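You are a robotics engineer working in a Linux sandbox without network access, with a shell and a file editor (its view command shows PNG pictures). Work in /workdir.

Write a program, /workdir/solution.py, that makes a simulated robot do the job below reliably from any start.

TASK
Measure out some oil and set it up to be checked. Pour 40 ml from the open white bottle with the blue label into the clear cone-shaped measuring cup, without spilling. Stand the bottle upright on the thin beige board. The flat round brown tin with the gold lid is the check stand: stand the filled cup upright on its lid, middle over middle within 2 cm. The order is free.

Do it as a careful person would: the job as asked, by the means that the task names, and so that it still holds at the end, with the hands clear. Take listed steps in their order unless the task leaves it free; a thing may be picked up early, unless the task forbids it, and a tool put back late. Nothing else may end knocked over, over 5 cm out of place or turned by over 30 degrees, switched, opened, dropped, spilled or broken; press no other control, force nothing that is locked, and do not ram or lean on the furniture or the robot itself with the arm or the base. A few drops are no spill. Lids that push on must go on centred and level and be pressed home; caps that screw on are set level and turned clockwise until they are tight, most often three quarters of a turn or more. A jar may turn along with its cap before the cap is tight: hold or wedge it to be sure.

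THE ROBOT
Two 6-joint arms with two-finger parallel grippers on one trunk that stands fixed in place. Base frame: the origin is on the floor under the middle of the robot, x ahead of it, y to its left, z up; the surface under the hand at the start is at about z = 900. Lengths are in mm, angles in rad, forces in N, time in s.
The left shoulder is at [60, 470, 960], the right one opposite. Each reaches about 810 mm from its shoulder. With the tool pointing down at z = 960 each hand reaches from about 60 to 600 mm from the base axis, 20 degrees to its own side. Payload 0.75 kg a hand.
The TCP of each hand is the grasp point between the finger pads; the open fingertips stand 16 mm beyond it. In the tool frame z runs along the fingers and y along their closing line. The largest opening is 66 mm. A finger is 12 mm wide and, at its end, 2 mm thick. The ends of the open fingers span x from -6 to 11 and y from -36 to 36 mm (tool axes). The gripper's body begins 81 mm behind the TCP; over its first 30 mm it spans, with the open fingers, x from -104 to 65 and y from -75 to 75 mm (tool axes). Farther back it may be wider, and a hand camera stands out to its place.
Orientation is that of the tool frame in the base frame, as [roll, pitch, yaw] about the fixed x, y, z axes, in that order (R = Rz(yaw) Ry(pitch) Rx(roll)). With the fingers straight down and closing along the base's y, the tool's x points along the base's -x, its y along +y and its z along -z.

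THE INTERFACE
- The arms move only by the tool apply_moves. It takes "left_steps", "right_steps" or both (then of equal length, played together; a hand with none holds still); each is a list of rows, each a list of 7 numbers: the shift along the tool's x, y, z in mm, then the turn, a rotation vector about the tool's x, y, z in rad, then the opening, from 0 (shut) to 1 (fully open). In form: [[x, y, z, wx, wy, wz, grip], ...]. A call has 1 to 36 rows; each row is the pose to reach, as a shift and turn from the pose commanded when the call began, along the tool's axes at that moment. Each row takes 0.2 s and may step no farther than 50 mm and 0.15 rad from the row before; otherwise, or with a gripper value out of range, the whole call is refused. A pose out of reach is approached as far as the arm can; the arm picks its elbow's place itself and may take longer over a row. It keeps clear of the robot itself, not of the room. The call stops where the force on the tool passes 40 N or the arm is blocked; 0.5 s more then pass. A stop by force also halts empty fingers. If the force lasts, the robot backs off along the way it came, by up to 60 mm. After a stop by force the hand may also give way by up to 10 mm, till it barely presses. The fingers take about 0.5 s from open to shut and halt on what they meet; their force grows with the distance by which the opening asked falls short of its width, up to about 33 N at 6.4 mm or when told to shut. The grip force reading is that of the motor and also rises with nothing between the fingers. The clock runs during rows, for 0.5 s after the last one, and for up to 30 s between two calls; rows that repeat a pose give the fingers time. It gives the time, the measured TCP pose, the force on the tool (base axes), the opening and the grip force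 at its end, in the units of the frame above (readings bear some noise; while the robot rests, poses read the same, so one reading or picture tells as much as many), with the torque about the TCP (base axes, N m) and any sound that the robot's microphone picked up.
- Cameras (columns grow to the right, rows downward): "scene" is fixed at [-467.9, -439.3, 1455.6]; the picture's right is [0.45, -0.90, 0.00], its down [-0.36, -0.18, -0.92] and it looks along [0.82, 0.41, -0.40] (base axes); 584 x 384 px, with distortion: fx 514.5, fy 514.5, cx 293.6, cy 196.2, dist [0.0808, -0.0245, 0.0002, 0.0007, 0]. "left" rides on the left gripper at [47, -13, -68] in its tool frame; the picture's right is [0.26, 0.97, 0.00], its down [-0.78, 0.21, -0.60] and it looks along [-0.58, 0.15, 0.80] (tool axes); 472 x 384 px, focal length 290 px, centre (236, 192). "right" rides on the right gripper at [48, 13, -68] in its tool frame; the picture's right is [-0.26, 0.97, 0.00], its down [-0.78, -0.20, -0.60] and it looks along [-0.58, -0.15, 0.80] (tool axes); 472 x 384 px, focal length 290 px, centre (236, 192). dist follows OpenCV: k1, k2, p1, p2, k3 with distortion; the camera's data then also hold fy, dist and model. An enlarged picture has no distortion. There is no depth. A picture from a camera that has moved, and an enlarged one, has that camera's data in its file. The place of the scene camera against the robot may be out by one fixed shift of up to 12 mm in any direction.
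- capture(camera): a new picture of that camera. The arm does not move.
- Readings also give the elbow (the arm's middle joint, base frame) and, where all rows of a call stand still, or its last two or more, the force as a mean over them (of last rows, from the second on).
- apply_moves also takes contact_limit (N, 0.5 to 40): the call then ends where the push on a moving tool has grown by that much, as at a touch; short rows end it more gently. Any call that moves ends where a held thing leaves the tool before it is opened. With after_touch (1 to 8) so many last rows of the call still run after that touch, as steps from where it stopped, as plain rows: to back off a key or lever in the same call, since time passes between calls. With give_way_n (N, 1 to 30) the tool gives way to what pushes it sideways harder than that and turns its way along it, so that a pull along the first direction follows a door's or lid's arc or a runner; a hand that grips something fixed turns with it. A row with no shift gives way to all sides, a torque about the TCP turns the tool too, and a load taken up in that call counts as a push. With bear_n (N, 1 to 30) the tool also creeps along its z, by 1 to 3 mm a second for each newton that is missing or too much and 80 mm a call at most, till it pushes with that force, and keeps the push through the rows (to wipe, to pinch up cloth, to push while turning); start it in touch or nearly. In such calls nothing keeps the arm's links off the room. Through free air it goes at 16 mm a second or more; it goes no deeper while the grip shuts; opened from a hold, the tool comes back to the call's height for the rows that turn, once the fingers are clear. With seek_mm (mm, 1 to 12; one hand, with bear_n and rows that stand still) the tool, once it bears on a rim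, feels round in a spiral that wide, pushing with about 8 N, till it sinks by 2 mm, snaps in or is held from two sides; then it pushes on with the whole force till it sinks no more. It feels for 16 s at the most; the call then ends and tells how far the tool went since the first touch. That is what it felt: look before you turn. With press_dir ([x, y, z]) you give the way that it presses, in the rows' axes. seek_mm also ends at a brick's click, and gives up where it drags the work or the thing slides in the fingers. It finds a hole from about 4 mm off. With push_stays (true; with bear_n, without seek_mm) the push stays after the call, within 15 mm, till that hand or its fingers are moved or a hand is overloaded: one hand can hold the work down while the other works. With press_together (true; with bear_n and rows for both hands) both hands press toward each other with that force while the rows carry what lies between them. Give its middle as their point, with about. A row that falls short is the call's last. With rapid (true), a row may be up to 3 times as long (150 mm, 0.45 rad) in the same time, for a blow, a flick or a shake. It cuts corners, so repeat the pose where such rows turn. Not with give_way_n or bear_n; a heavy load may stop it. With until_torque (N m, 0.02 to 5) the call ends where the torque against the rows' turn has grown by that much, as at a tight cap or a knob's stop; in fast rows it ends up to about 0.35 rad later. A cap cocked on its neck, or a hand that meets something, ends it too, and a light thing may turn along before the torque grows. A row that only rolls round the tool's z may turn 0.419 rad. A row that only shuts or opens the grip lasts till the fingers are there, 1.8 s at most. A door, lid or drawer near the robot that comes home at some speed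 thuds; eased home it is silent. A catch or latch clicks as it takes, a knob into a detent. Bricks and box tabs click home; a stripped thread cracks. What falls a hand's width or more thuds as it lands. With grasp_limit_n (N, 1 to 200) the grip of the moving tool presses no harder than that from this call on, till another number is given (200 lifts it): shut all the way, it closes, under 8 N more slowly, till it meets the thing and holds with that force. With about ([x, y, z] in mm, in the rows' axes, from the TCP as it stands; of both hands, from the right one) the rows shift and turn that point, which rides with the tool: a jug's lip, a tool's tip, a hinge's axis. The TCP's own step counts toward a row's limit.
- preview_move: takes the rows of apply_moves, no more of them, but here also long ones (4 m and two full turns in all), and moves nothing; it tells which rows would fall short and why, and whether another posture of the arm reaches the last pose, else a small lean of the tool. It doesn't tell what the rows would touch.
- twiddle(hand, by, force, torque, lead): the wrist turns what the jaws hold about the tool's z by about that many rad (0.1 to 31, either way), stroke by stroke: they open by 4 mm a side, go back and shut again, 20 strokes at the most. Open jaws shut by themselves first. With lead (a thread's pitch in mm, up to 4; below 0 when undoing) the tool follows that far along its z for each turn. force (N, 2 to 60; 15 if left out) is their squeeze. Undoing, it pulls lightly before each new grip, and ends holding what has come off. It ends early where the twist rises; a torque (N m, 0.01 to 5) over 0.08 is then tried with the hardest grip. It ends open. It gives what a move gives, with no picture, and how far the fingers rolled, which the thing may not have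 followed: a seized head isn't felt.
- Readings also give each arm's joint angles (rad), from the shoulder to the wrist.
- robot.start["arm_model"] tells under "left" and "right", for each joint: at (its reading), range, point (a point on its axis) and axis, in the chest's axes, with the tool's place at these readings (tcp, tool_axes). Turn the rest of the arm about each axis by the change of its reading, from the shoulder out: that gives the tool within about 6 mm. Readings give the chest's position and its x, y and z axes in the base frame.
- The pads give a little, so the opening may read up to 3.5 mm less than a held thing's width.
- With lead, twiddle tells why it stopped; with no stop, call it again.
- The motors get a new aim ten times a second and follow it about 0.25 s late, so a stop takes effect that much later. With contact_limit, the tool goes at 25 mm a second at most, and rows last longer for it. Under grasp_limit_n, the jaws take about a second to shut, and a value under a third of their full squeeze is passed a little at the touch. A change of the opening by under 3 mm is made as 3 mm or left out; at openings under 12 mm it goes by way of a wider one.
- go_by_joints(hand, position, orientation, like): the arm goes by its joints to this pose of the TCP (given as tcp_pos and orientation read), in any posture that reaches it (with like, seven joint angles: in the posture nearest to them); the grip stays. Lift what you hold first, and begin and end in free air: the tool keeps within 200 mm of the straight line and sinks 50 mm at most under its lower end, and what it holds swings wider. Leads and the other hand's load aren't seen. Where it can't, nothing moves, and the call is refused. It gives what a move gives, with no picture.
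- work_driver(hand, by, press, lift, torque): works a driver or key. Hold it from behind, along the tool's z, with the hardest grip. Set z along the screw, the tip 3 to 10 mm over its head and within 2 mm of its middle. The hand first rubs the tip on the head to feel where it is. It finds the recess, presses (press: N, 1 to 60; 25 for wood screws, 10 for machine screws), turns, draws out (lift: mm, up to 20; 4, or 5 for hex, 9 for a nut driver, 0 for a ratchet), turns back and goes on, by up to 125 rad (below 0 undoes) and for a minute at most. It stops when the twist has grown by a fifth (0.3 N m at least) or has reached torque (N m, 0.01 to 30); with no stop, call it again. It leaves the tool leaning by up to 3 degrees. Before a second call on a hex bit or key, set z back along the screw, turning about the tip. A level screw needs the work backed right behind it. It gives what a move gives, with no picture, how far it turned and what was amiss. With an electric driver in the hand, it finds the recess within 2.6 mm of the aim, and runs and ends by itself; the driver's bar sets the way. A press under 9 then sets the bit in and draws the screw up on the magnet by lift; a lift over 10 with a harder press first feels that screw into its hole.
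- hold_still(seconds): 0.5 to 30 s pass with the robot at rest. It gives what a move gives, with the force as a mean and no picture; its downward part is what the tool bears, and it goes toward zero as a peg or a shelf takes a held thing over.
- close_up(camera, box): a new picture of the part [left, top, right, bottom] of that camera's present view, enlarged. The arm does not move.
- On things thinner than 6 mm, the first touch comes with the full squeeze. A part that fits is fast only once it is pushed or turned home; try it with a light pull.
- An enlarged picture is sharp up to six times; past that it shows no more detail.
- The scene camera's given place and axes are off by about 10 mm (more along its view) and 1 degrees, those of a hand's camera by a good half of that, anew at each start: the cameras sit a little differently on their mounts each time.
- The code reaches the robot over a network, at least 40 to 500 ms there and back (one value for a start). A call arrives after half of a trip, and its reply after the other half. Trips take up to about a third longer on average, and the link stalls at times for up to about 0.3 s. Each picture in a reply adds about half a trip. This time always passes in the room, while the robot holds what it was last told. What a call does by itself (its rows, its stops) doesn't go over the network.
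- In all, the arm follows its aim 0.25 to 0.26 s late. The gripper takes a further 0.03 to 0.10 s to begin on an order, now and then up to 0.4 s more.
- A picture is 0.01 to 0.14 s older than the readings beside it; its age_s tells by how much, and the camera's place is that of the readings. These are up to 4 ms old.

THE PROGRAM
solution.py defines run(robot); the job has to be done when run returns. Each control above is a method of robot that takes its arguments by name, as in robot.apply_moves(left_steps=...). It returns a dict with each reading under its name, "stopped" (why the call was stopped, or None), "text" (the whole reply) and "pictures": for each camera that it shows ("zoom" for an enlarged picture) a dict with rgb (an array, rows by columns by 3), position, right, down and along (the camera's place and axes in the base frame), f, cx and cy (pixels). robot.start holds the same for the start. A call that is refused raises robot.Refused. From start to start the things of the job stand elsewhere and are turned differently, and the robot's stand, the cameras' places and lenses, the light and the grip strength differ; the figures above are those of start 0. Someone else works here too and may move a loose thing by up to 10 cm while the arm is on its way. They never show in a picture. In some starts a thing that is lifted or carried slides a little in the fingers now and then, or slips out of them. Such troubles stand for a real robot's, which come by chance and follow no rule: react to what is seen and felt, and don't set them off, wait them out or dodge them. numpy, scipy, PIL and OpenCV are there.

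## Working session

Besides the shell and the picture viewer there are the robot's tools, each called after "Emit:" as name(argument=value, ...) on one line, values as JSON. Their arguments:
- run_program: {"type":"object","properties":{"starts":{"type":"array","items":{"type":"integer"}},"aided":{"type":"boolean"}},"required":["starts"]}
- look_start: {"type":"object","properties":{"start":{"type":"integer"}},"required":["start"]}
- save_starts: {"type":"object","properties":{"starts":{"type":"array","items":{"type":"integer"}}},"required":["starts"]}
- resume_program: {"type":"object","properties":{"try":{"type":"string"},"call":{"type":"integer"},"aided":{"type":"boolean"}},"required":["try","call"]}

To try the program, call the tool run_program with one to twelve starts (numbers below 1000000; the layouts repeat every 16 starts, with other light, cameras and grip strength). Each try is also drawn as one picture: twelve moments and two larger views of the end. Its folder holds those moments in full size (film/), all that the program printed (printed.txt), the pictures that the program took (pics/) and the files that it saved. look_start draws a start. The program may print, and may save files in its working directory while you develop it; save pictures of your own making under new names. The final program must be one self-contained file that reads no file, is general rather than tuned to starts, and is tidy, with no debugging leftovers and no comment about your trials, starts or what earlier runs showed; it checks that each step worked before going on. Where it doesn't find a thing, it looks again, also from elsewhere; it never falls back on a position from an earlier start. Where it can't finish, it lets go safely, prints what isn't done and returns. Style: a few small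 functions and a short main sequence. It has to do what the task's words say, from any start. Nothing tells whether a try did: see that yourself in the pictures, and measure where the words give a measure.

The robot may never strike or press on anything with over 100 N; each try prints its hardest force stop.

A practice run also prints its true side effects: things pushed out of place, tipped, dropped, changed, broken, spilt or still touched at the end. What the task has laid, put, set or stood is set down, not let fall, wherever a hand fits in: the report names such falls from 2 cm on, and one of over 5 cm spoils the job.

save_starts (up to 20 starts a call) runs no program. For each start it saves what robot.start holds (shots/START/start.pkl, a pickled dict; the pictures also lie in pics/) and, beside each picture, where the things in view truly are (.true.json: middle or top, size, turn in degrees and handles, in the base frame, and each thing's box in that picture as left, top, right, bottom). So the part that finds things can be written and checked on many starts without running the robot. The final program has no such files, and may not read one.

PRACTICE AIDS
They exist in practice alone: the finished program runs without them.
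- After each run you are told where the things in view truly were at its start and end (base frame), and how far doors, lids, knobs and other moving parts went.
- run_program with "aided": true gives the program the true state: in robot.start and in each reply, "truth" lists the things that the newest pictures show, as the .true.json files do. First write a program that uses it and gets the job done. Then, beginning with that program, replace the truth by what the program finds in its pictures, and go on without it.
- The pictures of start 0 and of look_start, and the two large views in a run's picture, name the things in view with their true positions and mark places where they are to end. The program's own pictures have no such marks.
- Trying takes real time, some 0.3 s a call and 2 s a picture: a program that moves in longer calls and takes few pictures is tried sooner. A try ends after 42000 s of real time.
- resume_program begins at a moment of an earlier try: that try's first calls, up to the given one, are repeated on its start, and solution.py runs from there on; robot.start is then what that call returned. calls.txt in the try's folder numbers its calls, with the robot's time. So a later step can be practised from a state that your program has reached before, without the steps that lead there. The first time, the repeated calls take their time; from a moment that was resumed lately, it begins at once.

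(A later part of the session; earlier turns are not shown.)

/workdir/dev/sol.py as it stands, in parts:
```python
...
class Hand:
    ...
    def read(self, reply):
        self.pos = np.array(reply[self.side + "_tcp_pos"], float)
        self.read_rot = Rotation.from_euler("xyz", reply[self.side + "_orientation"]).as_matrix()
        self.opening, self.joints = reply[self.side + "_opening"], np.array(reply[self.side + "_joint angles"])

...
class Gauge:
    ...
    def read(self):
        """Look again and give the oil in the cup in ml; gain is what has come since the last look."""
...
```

Emit:
run_program(starts=[200,201,202,203,204,205,206,207,208,209,210,211])

```text
start 200: the program ran to its end; ended at 293 s after 284 calls; force stops 0; side effects: none; picture: runs/041_start200/film.png
truly, at the start (base frame, mm): oil bottle middle [396.0, -99.0, 979.0], turned -154.0 degrees; measuring cup middle [426.0, -8.0, 938.0], turned 94.0 degrees; batch board middle [399.0, -359.0, 903.0], turned 150.0 degrees; wax tin middle [325.0, 125.0, 914.0], turned -46.0 degrees; lid middle [300.0, -130.0, 908.0], turned -90.0 degrees; second cup bit middle [396.0, 809.0, 1102.0], turned to 0.0 degrees (shut 0.0, open 360.0); second boring head middle [394.0, 809.0, 1290.0], slid to -0.0 (shut 0.0, open 192.0); hinge arm middle [547.0, -329.0, 940.0], turned to -0.0 degrees (shut 0.0, open 100.0); door panel middle [644.0, 328.0, 963.0], turned -90.0 degrees; door panel middle [644.0, 331.0, 945.0], turned -91.0 degrees; door panel middle [645.0, 337.0, 927.0], turned -89.0 degrees
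truly, at the end (base frame, mm): oil bottle middle [397.0, -359.0, 985.0], turned 175.0 degrees; measuring cup middle [320.0, 67.0, 966.0], turned 93.0 degrees; batch board middle [399.0, -359.0, 903.0], turned 150.0 degrees; wax tin middle [319.0, 71.0, 914.0], turned -46.0 degrees; lid middle [300.0, -130.0, 908.0], turned -90.0 degrees
truly, parts that move: second cup bit turns from 0 (shut) to 360 (open) degrees: 0 at the start, 0 to 0 on the way, 0 at the end; second boring head slides from 0 (shut) to 192 (open) mm: -0 at the start, -0 to -0 on the way, -0 at the end; hinge arm turns from 0 (shut) to 100 (open) degrees: -0 at the start, -0 to -0 on the way, -0 at the end; hinge arm turns from 0 (shut) to 100 (open) degrees: -0 at the start, -0 to -0 on the way, -0 at the end; hinge arm turns from 0 (shut) to 100 (open) degrees: -0 at the start, -0 to -0 on the way, -0 at the end; hinge arm turns from 0 (shut) to 100 (open) degrees: -0 at the start, -0 to -0 on the way, -0 at the end; hinge arm turns from 0 (shut) to 100 (open) degrees: -0 at the start, -0 to -0 on the way, -0 at the end; hinge arm turns from 0 (shut) to 100 (open) degrees: -0 at the start, -0 to -0 on the way, -0 at the end
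The cup holds 40 ml.
The bottle stands on the board, 4 mm from its middle.
The cup stands on the tin, 4 mm from its middle.

start 201: the program ran to its end; ended at 329 s after 311 calls; force stops 0; side effects: none; picture: runs/041_start201/film.png
truly, at the start (base frame, mm): oil bottle middle [470.0, -131.0, 979.0], turned -100.0 degrees; measuring cup middle [404.0, 16.0, 938.0], turned 45.0 degrees; batch board middle [448.0, -392.0, 903.0], turned 124.0 degrees; wax tin middle [444.0, 168.0, 914.0], turned 31.0 degrees; lid middle [350.0, -130.0, 908.0], turned -90.0 degrees; second cup bit middle [445.0, 809.0, 1102.0], turned to 0.0 degrees (shut 0.0, open 360.0); second boring head middle [444.0, 809.0, 1290.0], slid to -0.0 (shut 0.0, open 192.0); hinge arm middle [597.0, -329.0, 940.0], turned to -0.0 degrees (shut 0.0, open 100.0); cup hinge middle [615.0, -328.0, 910.0], turned -88.0 degrees; hinge arm middle [597.0, -411.0, 940.0], turned to -0.0 degrees (shut 0.0, open 100.0)
truly, at the end (base frame, mm): oil bottle middle [450.0, -391.0, 985.0], turned -134.0 degrees; measuring cup middle [449.0, 164.0, 966.0], turned 62.0 degrees; batch board middle [448.0, -392.0, 903.0], turned 124.0 degrees; wax tin middle [444.0, 168.0, 914.0], turned 31.0 degrees; lid middle [350.0, -130.0, 908.0], turned -90.0 degrees; door panel middle [694.0, 328.0, 963.0], turned -90.0 degrees; door panel middle [694.0, 331.0, 945.0], turned -91.0 degrees; door panel middle [695.0, 337.0, 927.0], turned -89.0 degrees; door panel middle [695.0, 340.0, 909.0], turned -90.0 degrees; bored door panel middle [690.0, -65.0, 909.0], turned -89.0 degrees
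truly, parts that move: second cup bit turns from 0 (shut) to 360 (open) degrees: 0 at the start, 0 to 0 on the way, 0 at the end; second boring head slides from 0 (shut) to 192 (open) mm: -0 at the start, -0 to -0 on the way, -0 at the end; hinge arm turns from 0 (shut) to 100 (open) degrees: -0 at the start, -0 to -0 on the way, -0 at the end; hinge arm turns from 0 (shut) to 100 (open) degrees: -0 at the start, -0 to -0 on the way, -0 at the end; hinge arm turns from 0 (shut) to 100 (open) degrees: -0 at the start, -0 to -0 on the way, -0 at the end; hinge arm turns from 0 (shut) to 100 (open) degrees: -0 at the start, -0 to -0 on the way, -0 at the end; hinge arm turns from 0 (shut) to 100 (open) degrees: -0 at the start, -0 to -0 on the way, -0 at the end; hinge arm turns from 0 (shut) to 100 (open) degrees: -0 at the start, -0 to -0 on the way, -0 at the end
The cup holds 39 ml.
The bottle stands on the board, 4 mm from its middle.
The cup stands on the tin, 6 mm from its middle.

start 202: the program ran to its end; ended at 350 s after 333 calls; force stops 0; side effects: none; picture: runs/041_start202/film.png
truly, at the start (base frame, mm): oil bottle middle [516.0, -141.0, 979.0], turned -49.0 degrees; measuring cup middle [451.0, -30.0, 938.0], turned 138.0 degrees; batch board middle [439.0, -374.0, 903.0], turned -167.0 degrees; wax tin middle [405.0, 119.0, 914.0], turned 173.0 degrees; lid middle [350.0, -130.0, 908.0], turned -90.0 degrees; second cup bit middle [445.0, 809.0, 1102.0], turned to 0.0 degrees (shut 0.0, open 360.0); second boring head middle [444.0, 809.0, 1290.0], slid to -0.0 (shut 0.0, open 192.0)
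truly, at the end (base frame, mm): oil bottle middle [444.0, -373.0, 985.0], turned -71.0 degrees; measuring cup middle [406.0, 124.0, 966.0], turned 142.0 degrees; batch board middle [439.0, -374.0, 903.0], turned -167.0 degrees; wax tin middle [405.0, 119.0, 914.0], turned 173.0 degrees; lid middle [350.0, -130.0, 908.0], turned -90.0 degrees; door panel middle [694.0, 328.0, 963.0], turned -90.0 degrees; door panel middle [694.0, 331.0, 945.0], turned -91.0 degrees; door panel middle [695.0, 337.0, 927.0], turned -89.0 degrees; hinge arm middle [597.0, -329.0, 940.0], turned to -0.0 degrees (shut 0.0, open 100.0); door panel middle [695.0, 340.0, 909.0], turned -90.0 degrees
truly, parts that move: second cup bit turns from 0 (shut) to 360 (open) degrees: 0 at the start, 0 to 0 on the way, 0 at the end; second boring head slides from 0 (shut) to 192 (open) mm: -0 at the start, -0 to -0 on the way, -0 at the end; hinge arm turns from 0 (shut) to 100 (open) degrees: -0 at the start, -0 to -0 on the way, -0 at the end; hinge arm turns from 0 (shut) to 100 (open) degrees: -0 at the start, -0 to -0 on the way, -0 at the end; hinge arm turns from 0 (shut) to 100 (open) degrees: -0 at the start, -0 to -0 on the way, -0 at the end; hinge arm turns from 0 (shut) to 100 (open) degrees: -0 at the start, -0 to -0 on the way, -0 at the end; hinge arm turns from 0 (shut) to 100 (open) degrees: -0 at the start, -0 to -0 on the way, -0 at the end; hinge arm turns from 0 (shut) to 100 (open) degrees: -0 at the start, -0 to -0 on the way, -0 at the end
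The cup holds 40 ml.
Trouble: the bottle has slipped out of the fingers.
The bottle stands on the board, 6 mm from its middle.
The cup stands on the tin, 5 mm from its middle.

start 203: the program ran to its end; ended at 275 s after 262 calls; force stops 0; side effects: none; picture: runs/041_start203/film.png
truly, at the start (base frame, mm): oil bottle middle [455.0, 6.0, 979.0], turned -14.0 degrees; measuring cup middle [520.0, 96.0, 938.0], turned 14.0 degrees; batch board middle [370.0, -225.0, 903.0], turned -5.0 degrees; wax tin middle [368.0, 137.0, 914.0], turned 31.0 degrees; lid middle [350.0, 20.0, 908.0], turned -90.0 degrees; hinge arm middle [597.0, -179.0, 940.0], turned to -0.0 degrees (shut 0.0, open 100.0); hinge arm middle [597.0, -261.0, 940.0], turned to -0.0 degrees (shut 0.0, open 100.0); cup hinge middle [615.0, -178.0, 910.0], turned -88.0 degrees
truly, at the end (base frame, mm): oil bottle middle [368.0, -225.0, 985.0], turned -36.0 degrees; measuring cup middle [367.0, 138.0, 966.0], turned 6.0 degrees; batch board middle [370.0, -225.0, 903.0], turned -5.0 degrees; wax tin middle [368.0, 137.0, 914.0], turned 31.0 degrees; lid middle [350.0, 20.0, 908.0], turned -90.0 degrees; hinge arm middle [597.0, -179.0, 940.0], turned to -0.0 degrees (shut 0.0, open 100.0); hinge arm middle [597.0, -261.0, 940.0], turned to -0.0 degrees (shut 0.0, open 100.0); cup hinge middle [615.0, -178.0, 910.0], turned -88.0 degrees
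truly, parts that move: hinge arm turns from 0 (shut) to 100 (open) degrees: -0 at the start, -0 to -0 on the way, -0 at the end; hinge arm turns from 0 (shut) to 100 (open) degrees: -0 at the start, -0 to -0 on the way, -0 at the end; drill bit turns from 0 (shut) to 360 (open) degrees: 0 at the start, 0 to 0 on the way, 0 at the end; drill head slides from 0 (shut) to 192 (open) mm: -0 at the start, -0 to -0 on the way, -0 at the end; third depth wheel turns from 0 (shut) to 180 (open) degrees: 180 at the start, 180 to 180 on the way, 180 at the end; hinge arm turns from 0 (shut) to 100 (open) degrees: -0 at the start, -0 to -0 on the way, -0 at the end; hinge arm turns from 0 (shut) to 100 (open) degrees: -0 at the start, -0 to -0 on the way, -0 at the end; hinge arm turns from 0 (shut) to 100 (open) degrees: -0 at the start, -0 to -0 on the way, -0 at the end
The cup holds 39 ml.
The bottle stands on the board, 2 mm from its middle.
The cup stands on the tin, 2 mm from its middle.

start 204: the program ran to its end; ended at 264 s after 283 calls; force stops 0; side effects: none; picture: runs/041_start204/film.png
truly, at the start (base frame, mm): oil bottle middle [408.0, -151.0, 979.0], turned 15.0 degrees; measuring cup middle [438.0, 68.0, 938.0], turned -122.0 degrees; batch board middle [409.0, -374.0, 903.0], turned -116.0 degrees; wax tin middle [316.0, 42.0, 914.0], turned 91.0 degrees; lid middle [300.0, -130.0, 908.0], turned -90.0 degrees; hinge arm middle [547.0, -329.0, 940.0], turned to -0.0 degrees (shut 0.0, open 100.0); cup hinge middle [565.0, -328.0, 910.0], turned -88.0 degrees; hinge arm middle [547.0, -411.0, 940.0], turned to -0.0 degrees (shut 0.0, open 100.0); door panel middle [644.0, 328.0, 963.0], turned -90.0 degrees; hinge arm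 middle [625.0, -329.0, 940.0], turned to -0.0 degrees (shut 0.0, open 100.0); door panel middle [644.0, 331.0, 945.0], turned -91.0 degrees; door panel middle [645.0, 337.0, 927.0], turned -89.0 degrees
truly, at the end (base frame, mm): oil bottle middle [408.0, -376.0, 985.0], turned -17.0 degrees; measuring cup middle [319.0, 42.0, 966.0], turned -134.0 degrees; batch board middle [409.0, -374.0, 903.0], turned -116.0 degrees; wax tin middle [316.0, 42.0, 914.0], turned 91.0 degrees; lid middle [300.0, -130.0, 908.0], turned -90.0 degrees; hinge arm middle [547.0, -329.0, 940.0], turned to -0.0 degrees (shut 0.0, open 100.0)
truly, parts that move: hinge arm turns from 0 (shut) to 100 (open) degrees: -0 at the start, -0 to -0 on the way, -0 at the end; hinge arm turns from 0 (shut) to 100 (open) degrees: -0 at the start, -0 to -0 on the way, -0 at the end; hinge arm turns from 0 (shut) to 100 (open) degrees: -0 at the start, -0 to -0 on the way, -0 at the end; hinge arm turns from 0 (shut) to 100 (open) degrees: -0 at the start, -0 to -0 on the way, -0 at the end; second boring head slides from 0 (shut) to 192 (open) mm: -0 at the start, -0 to -0 on the way, -0 at the end; hinge arm turns from 0 (shut) to 100 (open) degrees: -0 at the start, -0 to -0 on the way, -0 at the end; air valve lever turns from 0 (shut) to 90 (open) degrees: 90 at the start, 90 to 90 on the way, 90 at the end; gauge needle turns from 0 (shut) to 270 (open) degrees: 162 at the start, 162 to 162 on the way, 162 at the end
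The cup holds 40 ml.
The bottle stands on the board, 4 mm from its middle.
The cup stands on the tin, 2 mm from its middle.

start 205: the program ran to its end; ended at 270 s after 259 calls; force stops 0; side effects: none; picture: runs/041_start205/film.png
truly, at the start (base frame, mm): oil bottle middle [301.0, -227.0, 979.0], turned -46.0 degrees; measuring cup middle [299.0, -51.0, 938.0], turned -35.0 degrees; batch board middle [374.0, -354.0, 903.0], turned 168.0 degrees; wax tin middle [355.0, 156.0, 914.0], turned 56.0 degrees; lid middle [300.0, -130.0, 908.0], turned -90.0 degrees; hinge arm middle [547.0, -329.0, 940.0], turned to -0.0 degrees (shut 0.0, open 100.0); hinge arm middle [547.0, -411.0, 940.0], turned to -0.0 degrees (shut 0.0, open 100.0); cup hinge middle [565.0, -328.0, 910.0], turned -88.0 degrees; door panel middle [644.0, 328.0, 963.0], turned -90.0 degrees; hinge arm middle [625.0, -329.0, 940.0], turned to -0.0 degrees (shut 0.0, open 100.0); cup hinge middle [565.0, -412.0, 910.0], turned -93.0 degrees; door panel middle [644.0, 331.0, 945.0], turned -91.0 degrees; door panel middle [645.0, 337.0, 927.0], turned -89.0 degrees
truly, at the end (base frame, mm): oil bottle middle [378.0, -353.0, 985.0], turned -71.0 degrees; measuring cup middle [356.0, 161.0, 966.0], turned -16.0 degrees; batch board middle [374.0, -354.0, 903.0], turned 168.0 degrees; wax tin middle [355.0, 156.0, 914.0], turned 56.0 degrees; lid middle [300.0, -130.0, 908.0], turned -90.0 degrees; door panel middle [644.0, 328.0, 963.0], turned -90.0 degrees; door panel middle [644.0, 331.0, 945.0], turned -91.0 degrees; door panel middle [645.0, 337.0, 927.0], turned -89.0 degrees; bored door panel middle [640.0, -65.0, 909.0], turned -89.0 degrees; door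 panel middle [645.0, 340.0, 909.0], turned -90.0 degrees
truly, parts that move: hinge arm turns from 0 (shut) to 100 (open) degrees: -0 at the start, -0 to -0 on the way, -0 at the end; hinge arm turns from 0 (shut) to 100 (open) degrees: -0 at the start, -0 to -0 on the way, -0 at the end; hinge arm turns from 0 (shut) to 100 (open) degrees: -0 at the start, -0 to -0 on the way, -0 at the end; hinge arm turns from 0 (shut) to 100 (open) degrees: -0 at the start, -0 to -0 on the way, -0 at the end; hinge arm turns from 0 (shut) to 100 (open) degrees: -0 at the start, -0 to -0 on the way, -0 at the end; hinge arm turns from 0 (shut) to 100 (open) degrees: -0 at the start, -0 to -0 on the way, -0 at the end; air valve lever turns from 0 (shut) to 90 (open) degrees: 90 at the start, 90 to 90 on the way, 90 at the end; gauge needle turns from 0 (shut) to 270 (open) degrees: 162 at the start, 162 to 162 on the way, 162 at the end
The cup holds 40 ml.
The bottle stands on the board, 5 mm from its middle.
The cup stands on the tin, 5 mm from its middle.

start 206: the program ran to its end; ended at 245 s after 278 calls; force stops 0; side effects: none; picture: runs/041_start206/film.png
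truly, at the start (base frame, mm): oil bottle middle [467.0, -180.0, 979.0], turned 122.0 degrees; measuring cup middle [448.0, -17.0, 938.0], turned 164.0 degrees; batch board middle [438.0, -296.0, 903.0], turned -179.0 degrees; wax tin middle [336.0, 191.0, 914.0], turned -123.0 degrees; lid middle [300.0, -30.0, 908.0], turned -90.0 degrees; hinge arm middle [547.0, -229.0, 940.0], turned to -0.0 degrees (shut 0.0, open 100.0); door panel middle [644.0, 428.0, 963.0], turned -90.0 degrees; door panel middle [644.0, 431.0, 945.0], turned -91.0 degrees; hinge arm middle [547.0, -311.0, 940.0], turned to -0.0 degrees (shut 0.0, open 100.0); door panel middle [645.0, 437.0, 927.0], turned -89.0 degrees; cup hinge middle [565.0, -228.0, 910.0], turned -88.0 degrees; door panel middle [645.0, 440.0, 909.0], turned -90.0 degrees
truly, at the end (base frame, mm): oil bottle middle [436.0, -297.0, 985.0], turned 110.0 degrees; measuring cup middle [334.0, 193.0, 966.0], turned 169.0 degrees; batch board middle [438.0, -296.0, 903.0], turned -179.0 degrees; wax tin middle [336.0, 191.0, 914.0], turned -123.0 degrees; lid middle [300.0, -30.0, 908.0], turned -90.0 degrees; hinge arm middle [547.0, -229.0, 940.0], turned to -0.0 degrees (shut 0.0, open 100.0); door panel middle [644.0, 428.0, 963.0], turned -90.0 degrees; cup hinge middle [565.0, -228.0, 910.0], turned -88.0 degrees
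truly, parts that move: hinge arm turns from 0 (shut) to 100 (open) degrees: -0 at the start, -0 to -0 on the way, -0 at the end; hinge arm turns from 0 (shut) to 100 (open) degrees: -0 at the start, -0 to -0 on the way, -0 at the end; hinge arm turns from 0 (shut) to 100 (open) degrees: -0 at the start, -0 to -0 on the way, -0 at the end; hinge arm turns from 0 (shut) to 100 (open) degrees: -0 at the start, -0 to -0 on the way, -0 at the end; emergency stop button slides from 0 (shut) to 12 (open) mm: 0 at the start, 0 to 0 on the way, 0 at the end; hinge arm turns from 0 (shut) to 100 (open) degrees: -0 at the start, -0 to -0 on the way, -0 at the end; hinge arm turns from 0 (shut) to 100 (open) degrees: -0 at the start, -0 to -0 on the way, -0 at the end; air valve lever turns from 0 (shut) to 90 (open) degrees: 90 at the start, 90 to 90 on the way, 90 at the end
The cup holds 42 ml.
The bottle stands on the board, 4 mm from its middle.
The cup stands on the tin, 3 mm from its middle.

start 207: the program ran to its end; ended at 378 s after 388 calls; force stops 0; side effects: none; picture: runs/041_start207/film.png
truly, at the start (base frame, mm): oil bottle middle [437.0, -101.0, 979.0], turned 148.0 degrees; measuring cup middle [429.0, 28.0, 938.0], turned -165.0 degrees; batch board middle [331.0, -383.0, 903.0], turned -113.0 degrees; wax tin middle [440.0, 239.0, 914.0], turned -141.0 degrees; lid middle [300.0, -80.0, 908.0], turned -90.0 degrees; hinge arm middle [547.0, -279.0, 940.0], turned to -0.0 degrees (shut 0.0, open 100.0); hinge arm middle [547.0, -361.0, 940.0], turned to -0.0 degrees (shut 0.0, open 100.0); cup hinge middle [565.0, -278.0, 910.0], turned -88.0 degrees; second cup bit middle [395.0, 859.0, 1102.0], turned to 0.0 degrees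 (shut 0.0, open 360.0); door panel middle [644.0, 378.0, 963.0], turned -90.0 degrees; hinge arm middle [625.0, -279.0, 940.0], turned to -0.0 degrees (shut 0.0, open 100.0); cup hinge middle [565.0, -362.0, 910.0], turned -93.0 degrees; second boring head middle [394.0, 859.0, 1290.0], slid to -0.0 (shut 0.0, open 192.0); door panel middle [644.0, 381.0, 945.0], turned -91.0 degrees; door panel middle [645.0, 387.0, 927.0], turned -89.0 degrees; hinge arm middle [625.0, -362.0, 940.0], turned to -0.0 degrees (shut 0.0, open 100.0)
truly, at the end (base frame, mm): oil bottle middle [332.0, -389.0, 985.0], turned 119.0 degrees; measuring cup middle [438.0, 236.0, 966.0], turned -149.0 degrees; batch board middle [331.0, -383.0, 903.0], turned -113.0 degrees; wax tin middle [440.0, 239.0, 914.0], turned -141.0 degrees; lid middle [300.0, -80.0, 908.0], turned -90.0 degrees; door panel middle [644.0, 378.0, 963.0], turned -90.0 degrees; door panel middle [644.0, 381.0, 945.0], turned -91.0 degrees; door panel middle [645.0, 387.0, 927.0], turned -89.0 degrees; bored door panel middle [640.0, -15.0, 909.0], turned -89.0 degrees; door panel middle [645.0, 390.0, 909.0], turned -90.0 degrees; hinge arm middle [547.0, -279.0, 940.0], turned to -0.0 degrees (shut 0.0, open 100.0); cup hinge middle [565.0, -278.0, 910.0], turned -88.0 degrees; counter reset button middle [804.0, 300.0, 1175.0], slid to -0.0 (shut 0.0, open 5.0); first head switch middle [799.0, 225.0, 1085.0], turned to 90.0 degrees (shut 0.0, open 90.0); motor stop button middle [804.0, 300.0, 1085.0], slid to -0.0 (shut 0.0, open 5.0); second head switch middle [799.0, 165.0, 1085.0], turned to 90.0 degrees (shut 0.0, open 90.0)
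truly, parts that move: hinge arm turns from 0 (shut) to 100 (open) degrees: -0 at the start, -0 to -0 on the way, -0 at the end; hinge arm turns from 0 (shut) to 100 (open) degrees: -0 at the start, -0 to -0 on the way, -0 at the end; second cup bit turns from 0 (shut) to 360 (open) degrees: 0 at the start, 0 to 0 on the way, 0 at the end; hinge arm turns from 0 (shut) to 100 (open) degrees: -0 at the start, -0 to -0 on the way, -0 at the end; second boring head slides from 0 (shut) to 192 (open) mm: -0 at the start, -0 to -0 on the way, -0 at the end; hinge arm turns from 0 (shut) to 100 (open) degrees: -0 at the start, -0 to -0 on the way, -0 at the end; hinge arm turns from 0 (shut) to 100 (open) degrees: -0 at the start, -0 to -0 on the way, -0 at the end; air valve lever turns from 0 (shut) to 90 (open) degrees: 90 at the start, 90 to 90 on the way, 90 at the end
The cup holds 40 ml.
The bottle stands on the board, 8 mm from its middle.
Trouble: the cup has slipped.
Trouble: the cup has slipped.
The cup stands on the tin, 3 mm from its middle.

start 208: the program ran to its end; ended at 247 s after 254 calls; force stops 0; side effects: none; picture: runs/041_start208/film.png
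truly, at the start (base frame, mm): oil bottle middle [431.0, -173.0, 979.0], turned -139.0 degrees; measuring cup middle [458.0, -52.0, 938.0], turned -107.0 degrees; batch board middle [297.0, -383.0, 903.0], turned 90.0 degrees; wax tin middle [356.0, 172.0, 914.0], turned -110.0 degrees; lid middle [300.0, -130.0, 908.0], turned -90.0 degrees; hinge arm middle [547.0, -329.0, 940.0], turned to -0.0 degrees (shut 0.0, open 100.0); cup hinge middle [565.0, -328.0, 910.0], turned -88.0 degrees; hinge arm middle [547.0, -411.0, 940.0], turned to -0.0 degrees (shut 0.0, open 100.0); door panel middle [644.0, 328.0, 963.0], turned -90.0 degrees; hinge arm middle [625.0, -329.0, 940.0], turned to -0.0 degrees (shut 0.0, open 100.0); door panel middle [644.0, 331.0, 945.0], turned -91.0 degrees; cup hinge middle [565.0, -412.0, 910.0], turned -93.0 degrees; door panel middle [645.0, 337.0, 927.0], turned -89.0 degrees
truly, at the end (base frame, mm): oil bottle middle [298.0, -377.0, 985.0], turned -156.0 degrees; measuring cup middle [352.0, 171.0, 966.0], turned -100.0 degrees; batch board middle [297.0, -383.0, 903.0], turned 90.0 degrees; wax tin middle [356.0, 172.0, 914.0], turned -110.0 degrees; lid middle [300.0, -130.0, 908.0], turned -90.0 degrees; door panel middle [644.0, 328.0, 963.0], turned -90.0 degrees; door panel middle [644.0, 331.0, 945.0], turned -91.0 degrees; door panel middle [645.0, 337.0, 927.0], turned -89.0 degrees; door panel middle [645.0, 340.0, 909.0], turned -90.0 degrees; bored door panel middle [640.0, -65.0, 909.0], turned -89.0 degrees
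truly, parts that move: hinge arm turns from 0 (shut) to 100 (open) degrees: -0 at the start, -0 to -0 on the way, -0 at the end; hinge arm turns from 0 (shut) to 100 (open) degrees: -0 at the start, -0 to -0 on the way, -0 at the end; hinge arm turns from 0 (shut) to 100 (open) degrees: -0 at the start, -0 to -0 on the way, -0 at the end; hinge arm turns from 0 (shut) to 100 (open) degrees: -0 at the start, -0 to -0 on the way, -0 at the end; hinge arm turns from 0 (shut) to 100 (open) degrees: -0 at the start, -0 to -0 on the way, -0 at the end; hinge arm turns from 0 (shut) to 100 (open) degrees: -0 at the start, -0 to -0 on the way, -0 at the end; pressure knob turns from 0 (shut) to 180 (open) degrees: 120 at the start, 120 to 120 on the way, 120 at the end; hinge arm turns from 0 (shut) to 100 (open) degrees: -0 at the start, -0 to -0 on the way, -0 at the end
The cup holds 40 ml.
The bottle stands on the board, 5 mm from its middle.
The cup stands on the tin, 4 mm from its middle.

start 209: the program ran to its end; ended at 239 s after 282 calls; force stops 0; side effects: none; picture: runs/041_start209/film.png
truly, at the start (base frame, mm): oil bottle middle [428.0, -139.0, 979.0], turned -135.0 degrees; measuring cup middle [393.0, -36.0, 938.0], turned -120.0 degrees; batch board middle [332.0, -409.0, 903.0], turned 63.0 degrees; wax tin middle [365.0, 156.0, 914.0], turned -15.0 degrees; lid middle [300.0, -130.0, 908.0], turned -90.0 degrees; hinge arm middle [547.0, -329.0, 940.0], turned to -0.0 degrees (shut 0.0, open 100.0); hinge arm middle [547.0, -411.0, 940.0], turned to -0.0 degrees (shut 0.0, open 100.0); cup hinge middle [565.0, -328.0, 910.0], turned -88.0 degrees; cup hinge middle [565.0, -412.0, 910.0], turned -93.0 degrees; hinge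 arm middle [625.0, -329.0, 940.0], turned to -0.0 degrees (shut 0.0, open 100.0); hinge arm middle [625.0, -412.0, 940.0], turned to -0.0 degrees (shut 0.0, open 100.0); door panel middle [644.0, 328.0, 963.0], turned -90.0 degrees; cup hinge middle [643.0, -328.0, 910.0], turned -86.0 degrees; door panel middle [644.0, 331.0, 945.0], turned -91.0 degrees; door panel middle [645.0, 337.0, 927.0], turned -89.0 degrees; cup hinge middle [643.0, -412.0, 910.0], turned -90.0 degrees
truly, at the end (base frame, mm): oil bottle middle [333.0, -403.0, 985.0], turned -172.0 degrees; measuring cup middle [367.0, 160.0, 966.0], turned -107.0 degrees; batch board middle [332.0, -409.0, 903.0], turned 63.0 degrees; wax tin middle [365.0, 156.0, 914.0], turned -15.0 degrees; lid middle [300.0, -130.0, 908.0], turned -90.0 degrees; door panel middle [644.0, 328.0, 963.0], turned -90.0 degrees; door panel middle [644.0, 331.0, 945.0], turned -91.0 degrees; bored door panel middle [640.0, -65.0, 909.0], turned -89.0 degrees; door panel middle [645.0, 337.0, 927.0], turned -89.0 degrees; door panel middle [645.0, 340.0, 909.0], turned -90.0 degrees; hinge arm middle [547.0, -329.0, 940.0], turned to -0.0 degrees (shut 0.0, open 100.0)
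truly, parts that move: hinge arm turns from 0 (shut) to 100 (open) degrees: -0 at the start, -0 to -0 on the way, -0 at the end; hinge arm turns from 0 (shut) to 100 (open) degrees: -0 at the start, -0 to -0 on the way, -0 at the end; hinge arm turns from 0 (shut) to 100 (open) degrees: -0 at the start, -0 to -0 on the way, -0 at the end; hinge arm turns from 0 (shut) to 100 (open) degrees: -0 at the start, -0 to -0 on the way, -0 at the end; drill bit turns from 0 (shut) to 360 (open) degrees: 0 at the start, 0 to 0 on the way, 0 at the end; drill head slides from 0 (shut) to 192 (open) mm: -0 at the start, -0 to -0 on the way, -0 at the end; third depth wheel turns from 0 (shut) to 180 (open) degrees: 180 at the start, 180 to 180 on the way, 180 at the end; second boring head slides from 0 (shut) to 192 (open) mm: -0 at the start, -0 to -0 on the way, -0 at the end
The cup holds 40 ml.
The bottle stands on the board, 5 mm from its middle.
The cup stands on the tin, 4 mm from its middle.

start 210: the program ran to its end; ended at 295 s after 314 calls; force stops 0; side effects: none; picture: runs/041_start210/film.png
truly, at the start (base frame, mm): oil bottle middle [389.0, -113.0, 979.0], turned -142.0 degrees; measuring cup middle [296.0, 20.0, 938.0], turned -26.0 degrees; batch board middle [404.0, -356.0, 903.0], turned 100.0 degrees; wax tin middle [417.0, 285.0, 914.0], turned 27.0 degrees; lid middle [300.0, -80.0, 908.0], turned -90.0 degrees; hinge arm middle [547.0, -279.0, 940.0], turned to -0.0 degrees (shut 0.0, open 100.0); cup hinge middle [565.0, -278.0, 910.0], turned -88.0 degrees; hinge arm middle [547.0, -361.0, 940.0], turned to -0.0 degrees (shut 0.0, open 100.0)
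truly, at the end (base frame, mm): oil bottle middle [404.0, -356.0, 985.0], turned -172.0 degrees; measuring cup middle [410.0, 283.0, 966.0], turned 5.0 degrees; batch board middle [404.0, -356.0, 903.0], turned 100.0 degrees; wax tin middle [417.0, 285.0, 914.0], turned 27.0 degrees; lid middle [300.0, -80.0, 908.0], turned -90.0 degrees; door panel middle [644.0, 378.0, 963.0], turned -90.0 degrees; door panel middle [644.0, 381.0, 945.0], turned -91.0 degrees; door panel middle [645.0, 387.0, 927.0], turned -89.0 degrees; door panel middle [645.0, 390.0, 909.0], turned -90.0 degrees; bored door panel middle [640.0, -15.0, 909.0], turned -89.0 degrees; hinge arm middle [547.0, -279.0, 940.0], turned to -0.0 degrees (shut 0.0, open 100.0)
truly, parts that move: hinge arm turns from 0 (shut) to 100 (open) degrees: -0 at the start, -0 to -0 on the way, -0 at the end; hinge arm turns from 0 (shut) to 100 (open) degrees: -0 at the start, -0 to -0 on the way, -0 at the end; drill bit turns from 0 (shut) to 360 (open) degrees: 0 at the start, 0 to 0 on the way, 0 at the end; drill head slides from 0 (shut) to 192 (open) mm: -0 at the start, -0 to -0 on the way, -0 at the end; hinge arm turns from 0 (shut) to 100 (open) degrees: -0 at the start, -0 to -0 on the way, -0 at the end; hinge arm turns from 0 (shut) to 100 (open) degrees: -0 at the start, -0 to -0 on the way, -0 at the end; second cup bit turns from 0 (shut) to 360 (open) degrees: 0 at the start, 0 to 0 on the way, 0 at the end; second boring head slides from 0 (shut) to 192 (open) mm: -0 at the start, -0 to -0 on the way, -0 at the end
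The cup holds 40 ml.
The bottle stands on the board, 3 mm from its middle.
The cup stands on the tin, 7 mm from its middle.

start 211: the program ran to its end; ended at 335 s after 285 calls; force stops 0; side effects: none; picture: runs/041_start211/film.png
truly, at the start (base frame, mm): oil bottle middle [468.0, -79.0, 979.0], turned 35.0 degrees; measuring cup middle [428.0, 58.0, 938.0], turned 98.0 degrees; batch board middle [304.0, -324.0, 903.0], turned -56.0 degrees; wax tin middle [306.0, 75.0, 914.0], turned 144.0 degrees; lid middle [300.0, -130.0, 908.0], turned -90.0 degrees; hinge arm middle [547.0, -329.0, 940.0], turned to -0.0 degrees (shut 0.0, open 100.0)
truly, at the end (base frame, mm): oil bottle middle [305.0, -323.0, 985.0], turned 19.0 degrees; measuring cup middle [305.0, 73.0, 966.0], turned 89.0 degrees; batch board middle [304.0, -324.0, 903.0], turned -57.0 degrees; wax tin middle [306.0, 75.0, 914.0], turned 144.0 degrees; lid middle [300.0, -130.0, 908.0], turned -90.0 degrees; hinge arm middle [547.0, -329.0, 940.0], turned to -0.0 degrees (shut 0.0, open 100.0)
truly, parts that move: hinge arm turns from 0 (shut) to 100 (open) degrees: -0 at the start, -0 to -0 on the way, -0 at the end; hinge arm turns from 0 (shut) to 100 (open) degrees: -0 at the start, -0 to -0 on the way, -0 at the end; hinge arm turns from 0 (shut) to 100 (open) degrees: -0 at the start, -0 to -0 on the way, -0 at the end; hinge arm turns from 0 (shut) to 100 (open) degrees: -0 at the start, -0 to -0 on the way, -0 at the end; hinge arm turns from 0 (shut) to 100 (open) degrees: -0 at the start, -0 to -0 on the way, -0 at the end; hinge arm turns from 0 (shut) to 100 (open) degrees: -0 at the start, -0 to -0 on the way, -0 at the end; emergency stop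 button slides from 0 (shut) to 12 (open) mm: 0 at the start, 0 to 0 on the way, 0 at the end; air valve lever turns from 0 (shut) to 90 (open) degrees: 90 at the start, 90 to 90 on the way, 90 at the end
The cup holds 40 ml.
The bottle stands on the board, 1 mm from its middle.
The cup stands on the tin, 2 mm from its middle.
```

```bash
cd /workdir; md5sum solution.py runs/041_start2*/solution.py | awk '{print $1}' | sort | uniq -c; ls runs/041_start200 runs/041_start200/film; ls runs/041_start200/pics | tail -12; ls runs/041_start200/pics | wc -l; sed -n 1,12p runs/041_start200/calls.txt | cut -c1-200
```

```text
     13 6535fad5d1c3cd15cbe755c8ea98adc5
runs/041_start200:
calls.txt
film
film.png
pics
printed.txt
solution.py

runs/041_start200/film:
00_0s.png
01_19s.png
02_45s.png
03_61s.png
04_80s.png
05_96s.png
06_119s.png
07_142s.png
08_170s.png
09_200s.png
10_249s.png
11_293s.png
292_left.json
292_left.png
294_zoom.json
294_zoom.png
295_zoom.json
295_zoom.png
297_zoom.json
297_zoom.png
313_zoom.json
313_zoom.png
319_zoom.json
319_zoom.png
208
1 1.4 s go_by_joints
2 3.4 s go_by_joints
3 6.1 s apply_moves
4 6.2 s close_up
5 9.5 s apply_moves
6 9.7 s close_up
7 13.2 s apply_moves
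8 13.4 s close_up
9 16.2 s apply_moves
10 16.3 s close_up
11 19.2 s apply_moves
12 19.4 s close_up
```

View /workdir/runs/041_start200/film.png

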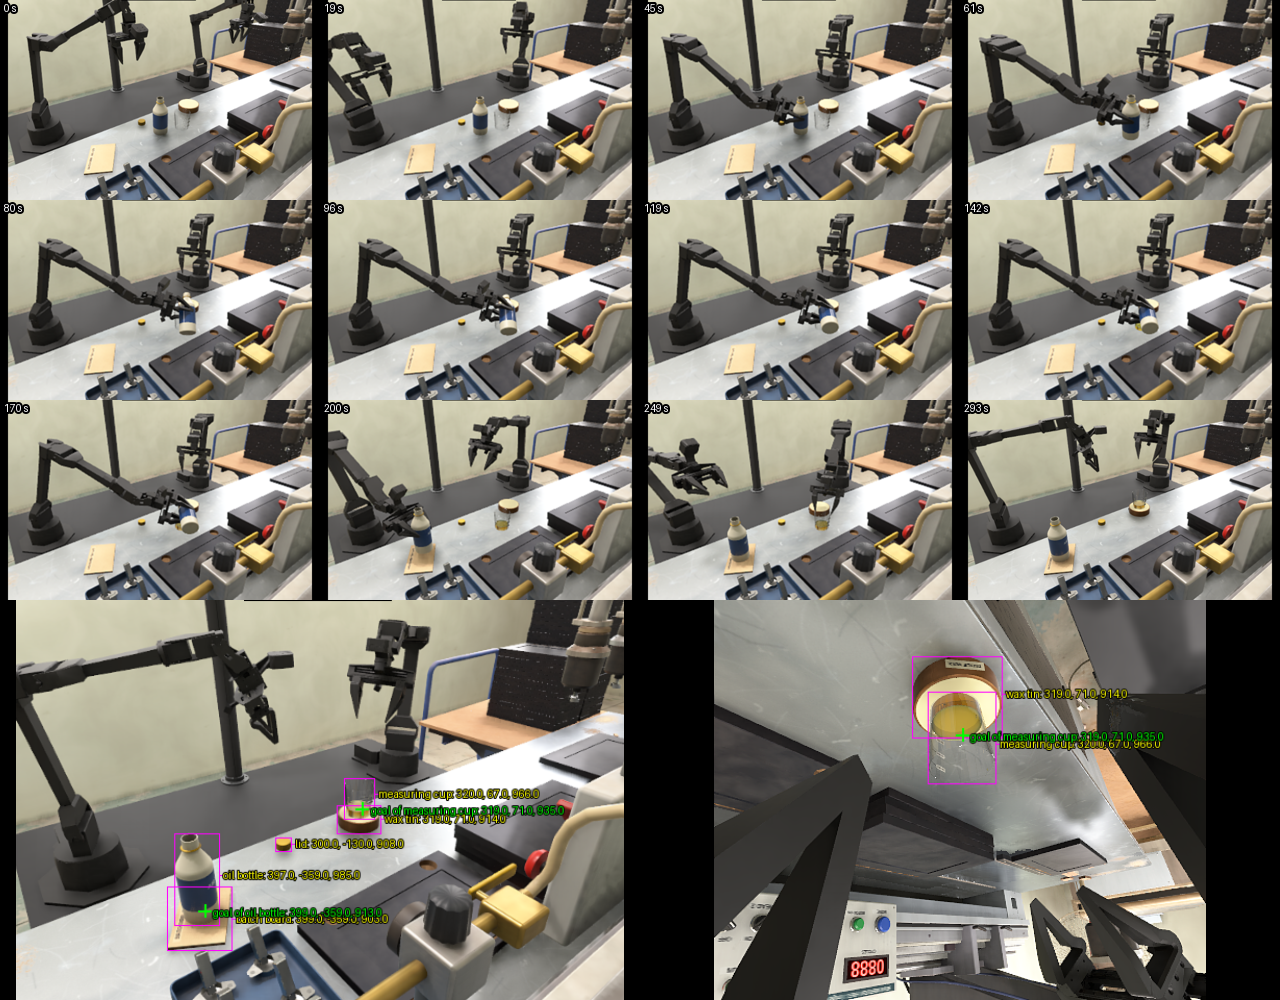

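```bash
cd /workdir; R=runs/041_start200; awk '$2>=198 && $2<=252' $R/calls.txt | tr '\n' ';' | cut -c1-1500; echo; ls $R/pics | grep png | tail -32 | tr '\n' ' '; cat $R/pics/319_zoom.json | cut -c1-500; echo; sed -n 1,60p dev/oilcal_lib.py | cut -c1-220
```

```text
190 198.2 s apply_moves;191 199.1 s apply_moves;192 200.0 s apply_moves;193 201.0 s apply_moves;194 201.9 s apply_moves;195 202.8 s apply_moves;196 203.6 s apply_moves;197 204.5 s apply_moves;198 205.4 s apply_moves;199 206.3 s apply_moves;200 207.2 s apply_moves;201 208.0 s apply_moves;202 208.2 s close_up;203 210.4 s apply_moves;204 211.4 s apply_moves;205 212.5 s apply_moves;206 213.4 s apply_moves;207 214.3 s apply_moves;208 215.2 s apply_moves;209 216.1 s apply_moves;210 216.9 s apply_moves;211 217.8 s apply_moves;212 218.7 s apply_moves;213 219.6 s apply_moves;214 220.4 s apply_moves;215 221.3 s apply_moves;216 222.2 s apply_moves;217 223.1 s apply_moves;218 224.0 s apply_moves;219 224.8 s apply_moves;220 225.7 s apply_moves;221 225.9 s close_up;222 227.7 s apply_moves;223 228.5 s apply_moves;224 230.8 s apply_moves;225 232.4 s apply_moves;226 233.5 s go_by_joints;227 234.4 s apply_moves;228 234.6 s close_up;229 236.9 s apply_moves;230 237.1 s close_up;231 239.1 s apply_moves;232 239.3 s close_up;233 241.1 s apply_moves;234 241.2 s close_up;235 243.3 s apply_moves;236 243.5 s close_up;237 245.3 s apply_moves;238 245.5 s close_up;239 247.0 s apply_moves;240 247.9 s apply_moves;241 248.0 s close_up;242 249.3 s apply_moves;243 249.5 s close_up;244 250.7 s apply_moves;245 250.9 s close_up;

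170_zoom.png 172_zoom.png 175_zoom.png 178_zoom.png 183_zoom.png 188_zoom.png 193_zoom.png 197_zoom.png 202_zoom.png 208_right.png 211_zoom.png 212_zoom.png 214_zoom.png 231_zoom.png 252_zoom.png 259_zoom.png 262_zoom.png 264_zoom.png 266_zoom.png 268_zoom.png 270_zoom.png 273_zoom.png 275_zoom.png 278_zoom.png 282_zoom.png 287_left.png 292_left.png 294_zoom.png 295_zoom.png 297_zoom.png 313_zoom.png 319_zoom.png {"position": [181.6, -161.1, 1173.9], "right": [-0.8002, 0.5911, 0.1017], "down": [0.3657, 0.3465, 0.8639], "along": [0.4753, 0.7284, -0.4934], "f": 621.9, "cx": 238.1, "cy": 364.7, "age_s": 0.029}

from tools import *
import os
CAL={'027_start56':36.3,'030_start59':38.5,'030_start60':37.5,'030_start61':34.5,'030_start63':37.5,'030_start67':37.5}
if os.path.exists('cal_extra.json'): CAL.update(json.load(open('cal_extra.json')))
def variant(view,cup,lean,yel=None):
    channels, gap = [view.yellow] * 4 + [view.red], 1.8 * view.scale(cup.foot)
    tries = grid(steps(6, 2), steps(7.5, 1.5), steps(15, 15), np.arange(1.5, 36, 1))
    feet = cup.foot + tries[:, :3] @ [*view.axes[:2], unit(cup.foot - view.eye)]
    scores = view.contrast(channels, drawn(view, oil_outline, Pose(feet, cup.axes), tries[:, 3:]), gap, 0.15)
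    c, level = Pose(feet[scores.argmax()], cup.axes), tries[scores.argmax(), 3]
    x, sh = fit_edges(view, channels, lambda x: drawn(view, oil_outline, nudged(c, x, OIL.middle), level + x[6]),
                     np.array([8, 8, 8, lean, lean, 0.01, 3]), 0.1, 1.5 * gap)
    p=nudged(c,x,OIL.middle); ray=view.eye-along(p,10)
    return level+x[6], np.degrees(np.arcsin(unit(ray)@p.axes[:,2])), length(ray), sh
```

```bash
cd /workdir; cat > dev/endsheet.py <<'E'
import cv2,glob,numpy as np,os
def lab(p,t,s=(354,288)):
    im=cv2.resize(cv2.imread(p),s,interpolation=cv2.INTER_AREA); cv2.putText(im,t,(4,16),0,0.55,(0,0,0),3); cv2.putText(im,t,(4,16),0,0.55,(0,255,255),1); return im
def sheet(ims,c,out):
    ims+= [0*ims[0]]*(-len(ims)%c); cv2.imwrite(out,np.vstack([np.hstack(ims[i:i+c]) for i in range(0,len(ims),c)]))
R='runs/041_start200/pics/'
sheet([lab(R+f'{n}_zoom.png',str(n)) for n in (259,262,264,266,268,270,273,275)],4,'dev/v.png')
ims=[]
for d in sorted(glob.glob('runs/041_start2*')):
    calls=[l.split() for l in open(d+'/calls.txt') if l[0].isdigit()]
    last=max(i for i,c in enumerate(calls) if c[3]=='hold_still')
    k=sum(c[3] in('close_up','capture') for c in calls[:last+2])
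    pics=sorted(glob.glob(d+'/pics/*.png')); pics=[p for p in pics if not os.path.basename(p).startswith('000')]
    ims.append(lab(pics[k-1],d[-3:]+' '+open(d+'/printed.txt').read().split('holds ')[1][:5],(472,384)))
sheet(ims,4,'dev/v2.png')
E
python3 dev/endsheet.py
```

```text
(no output)
```

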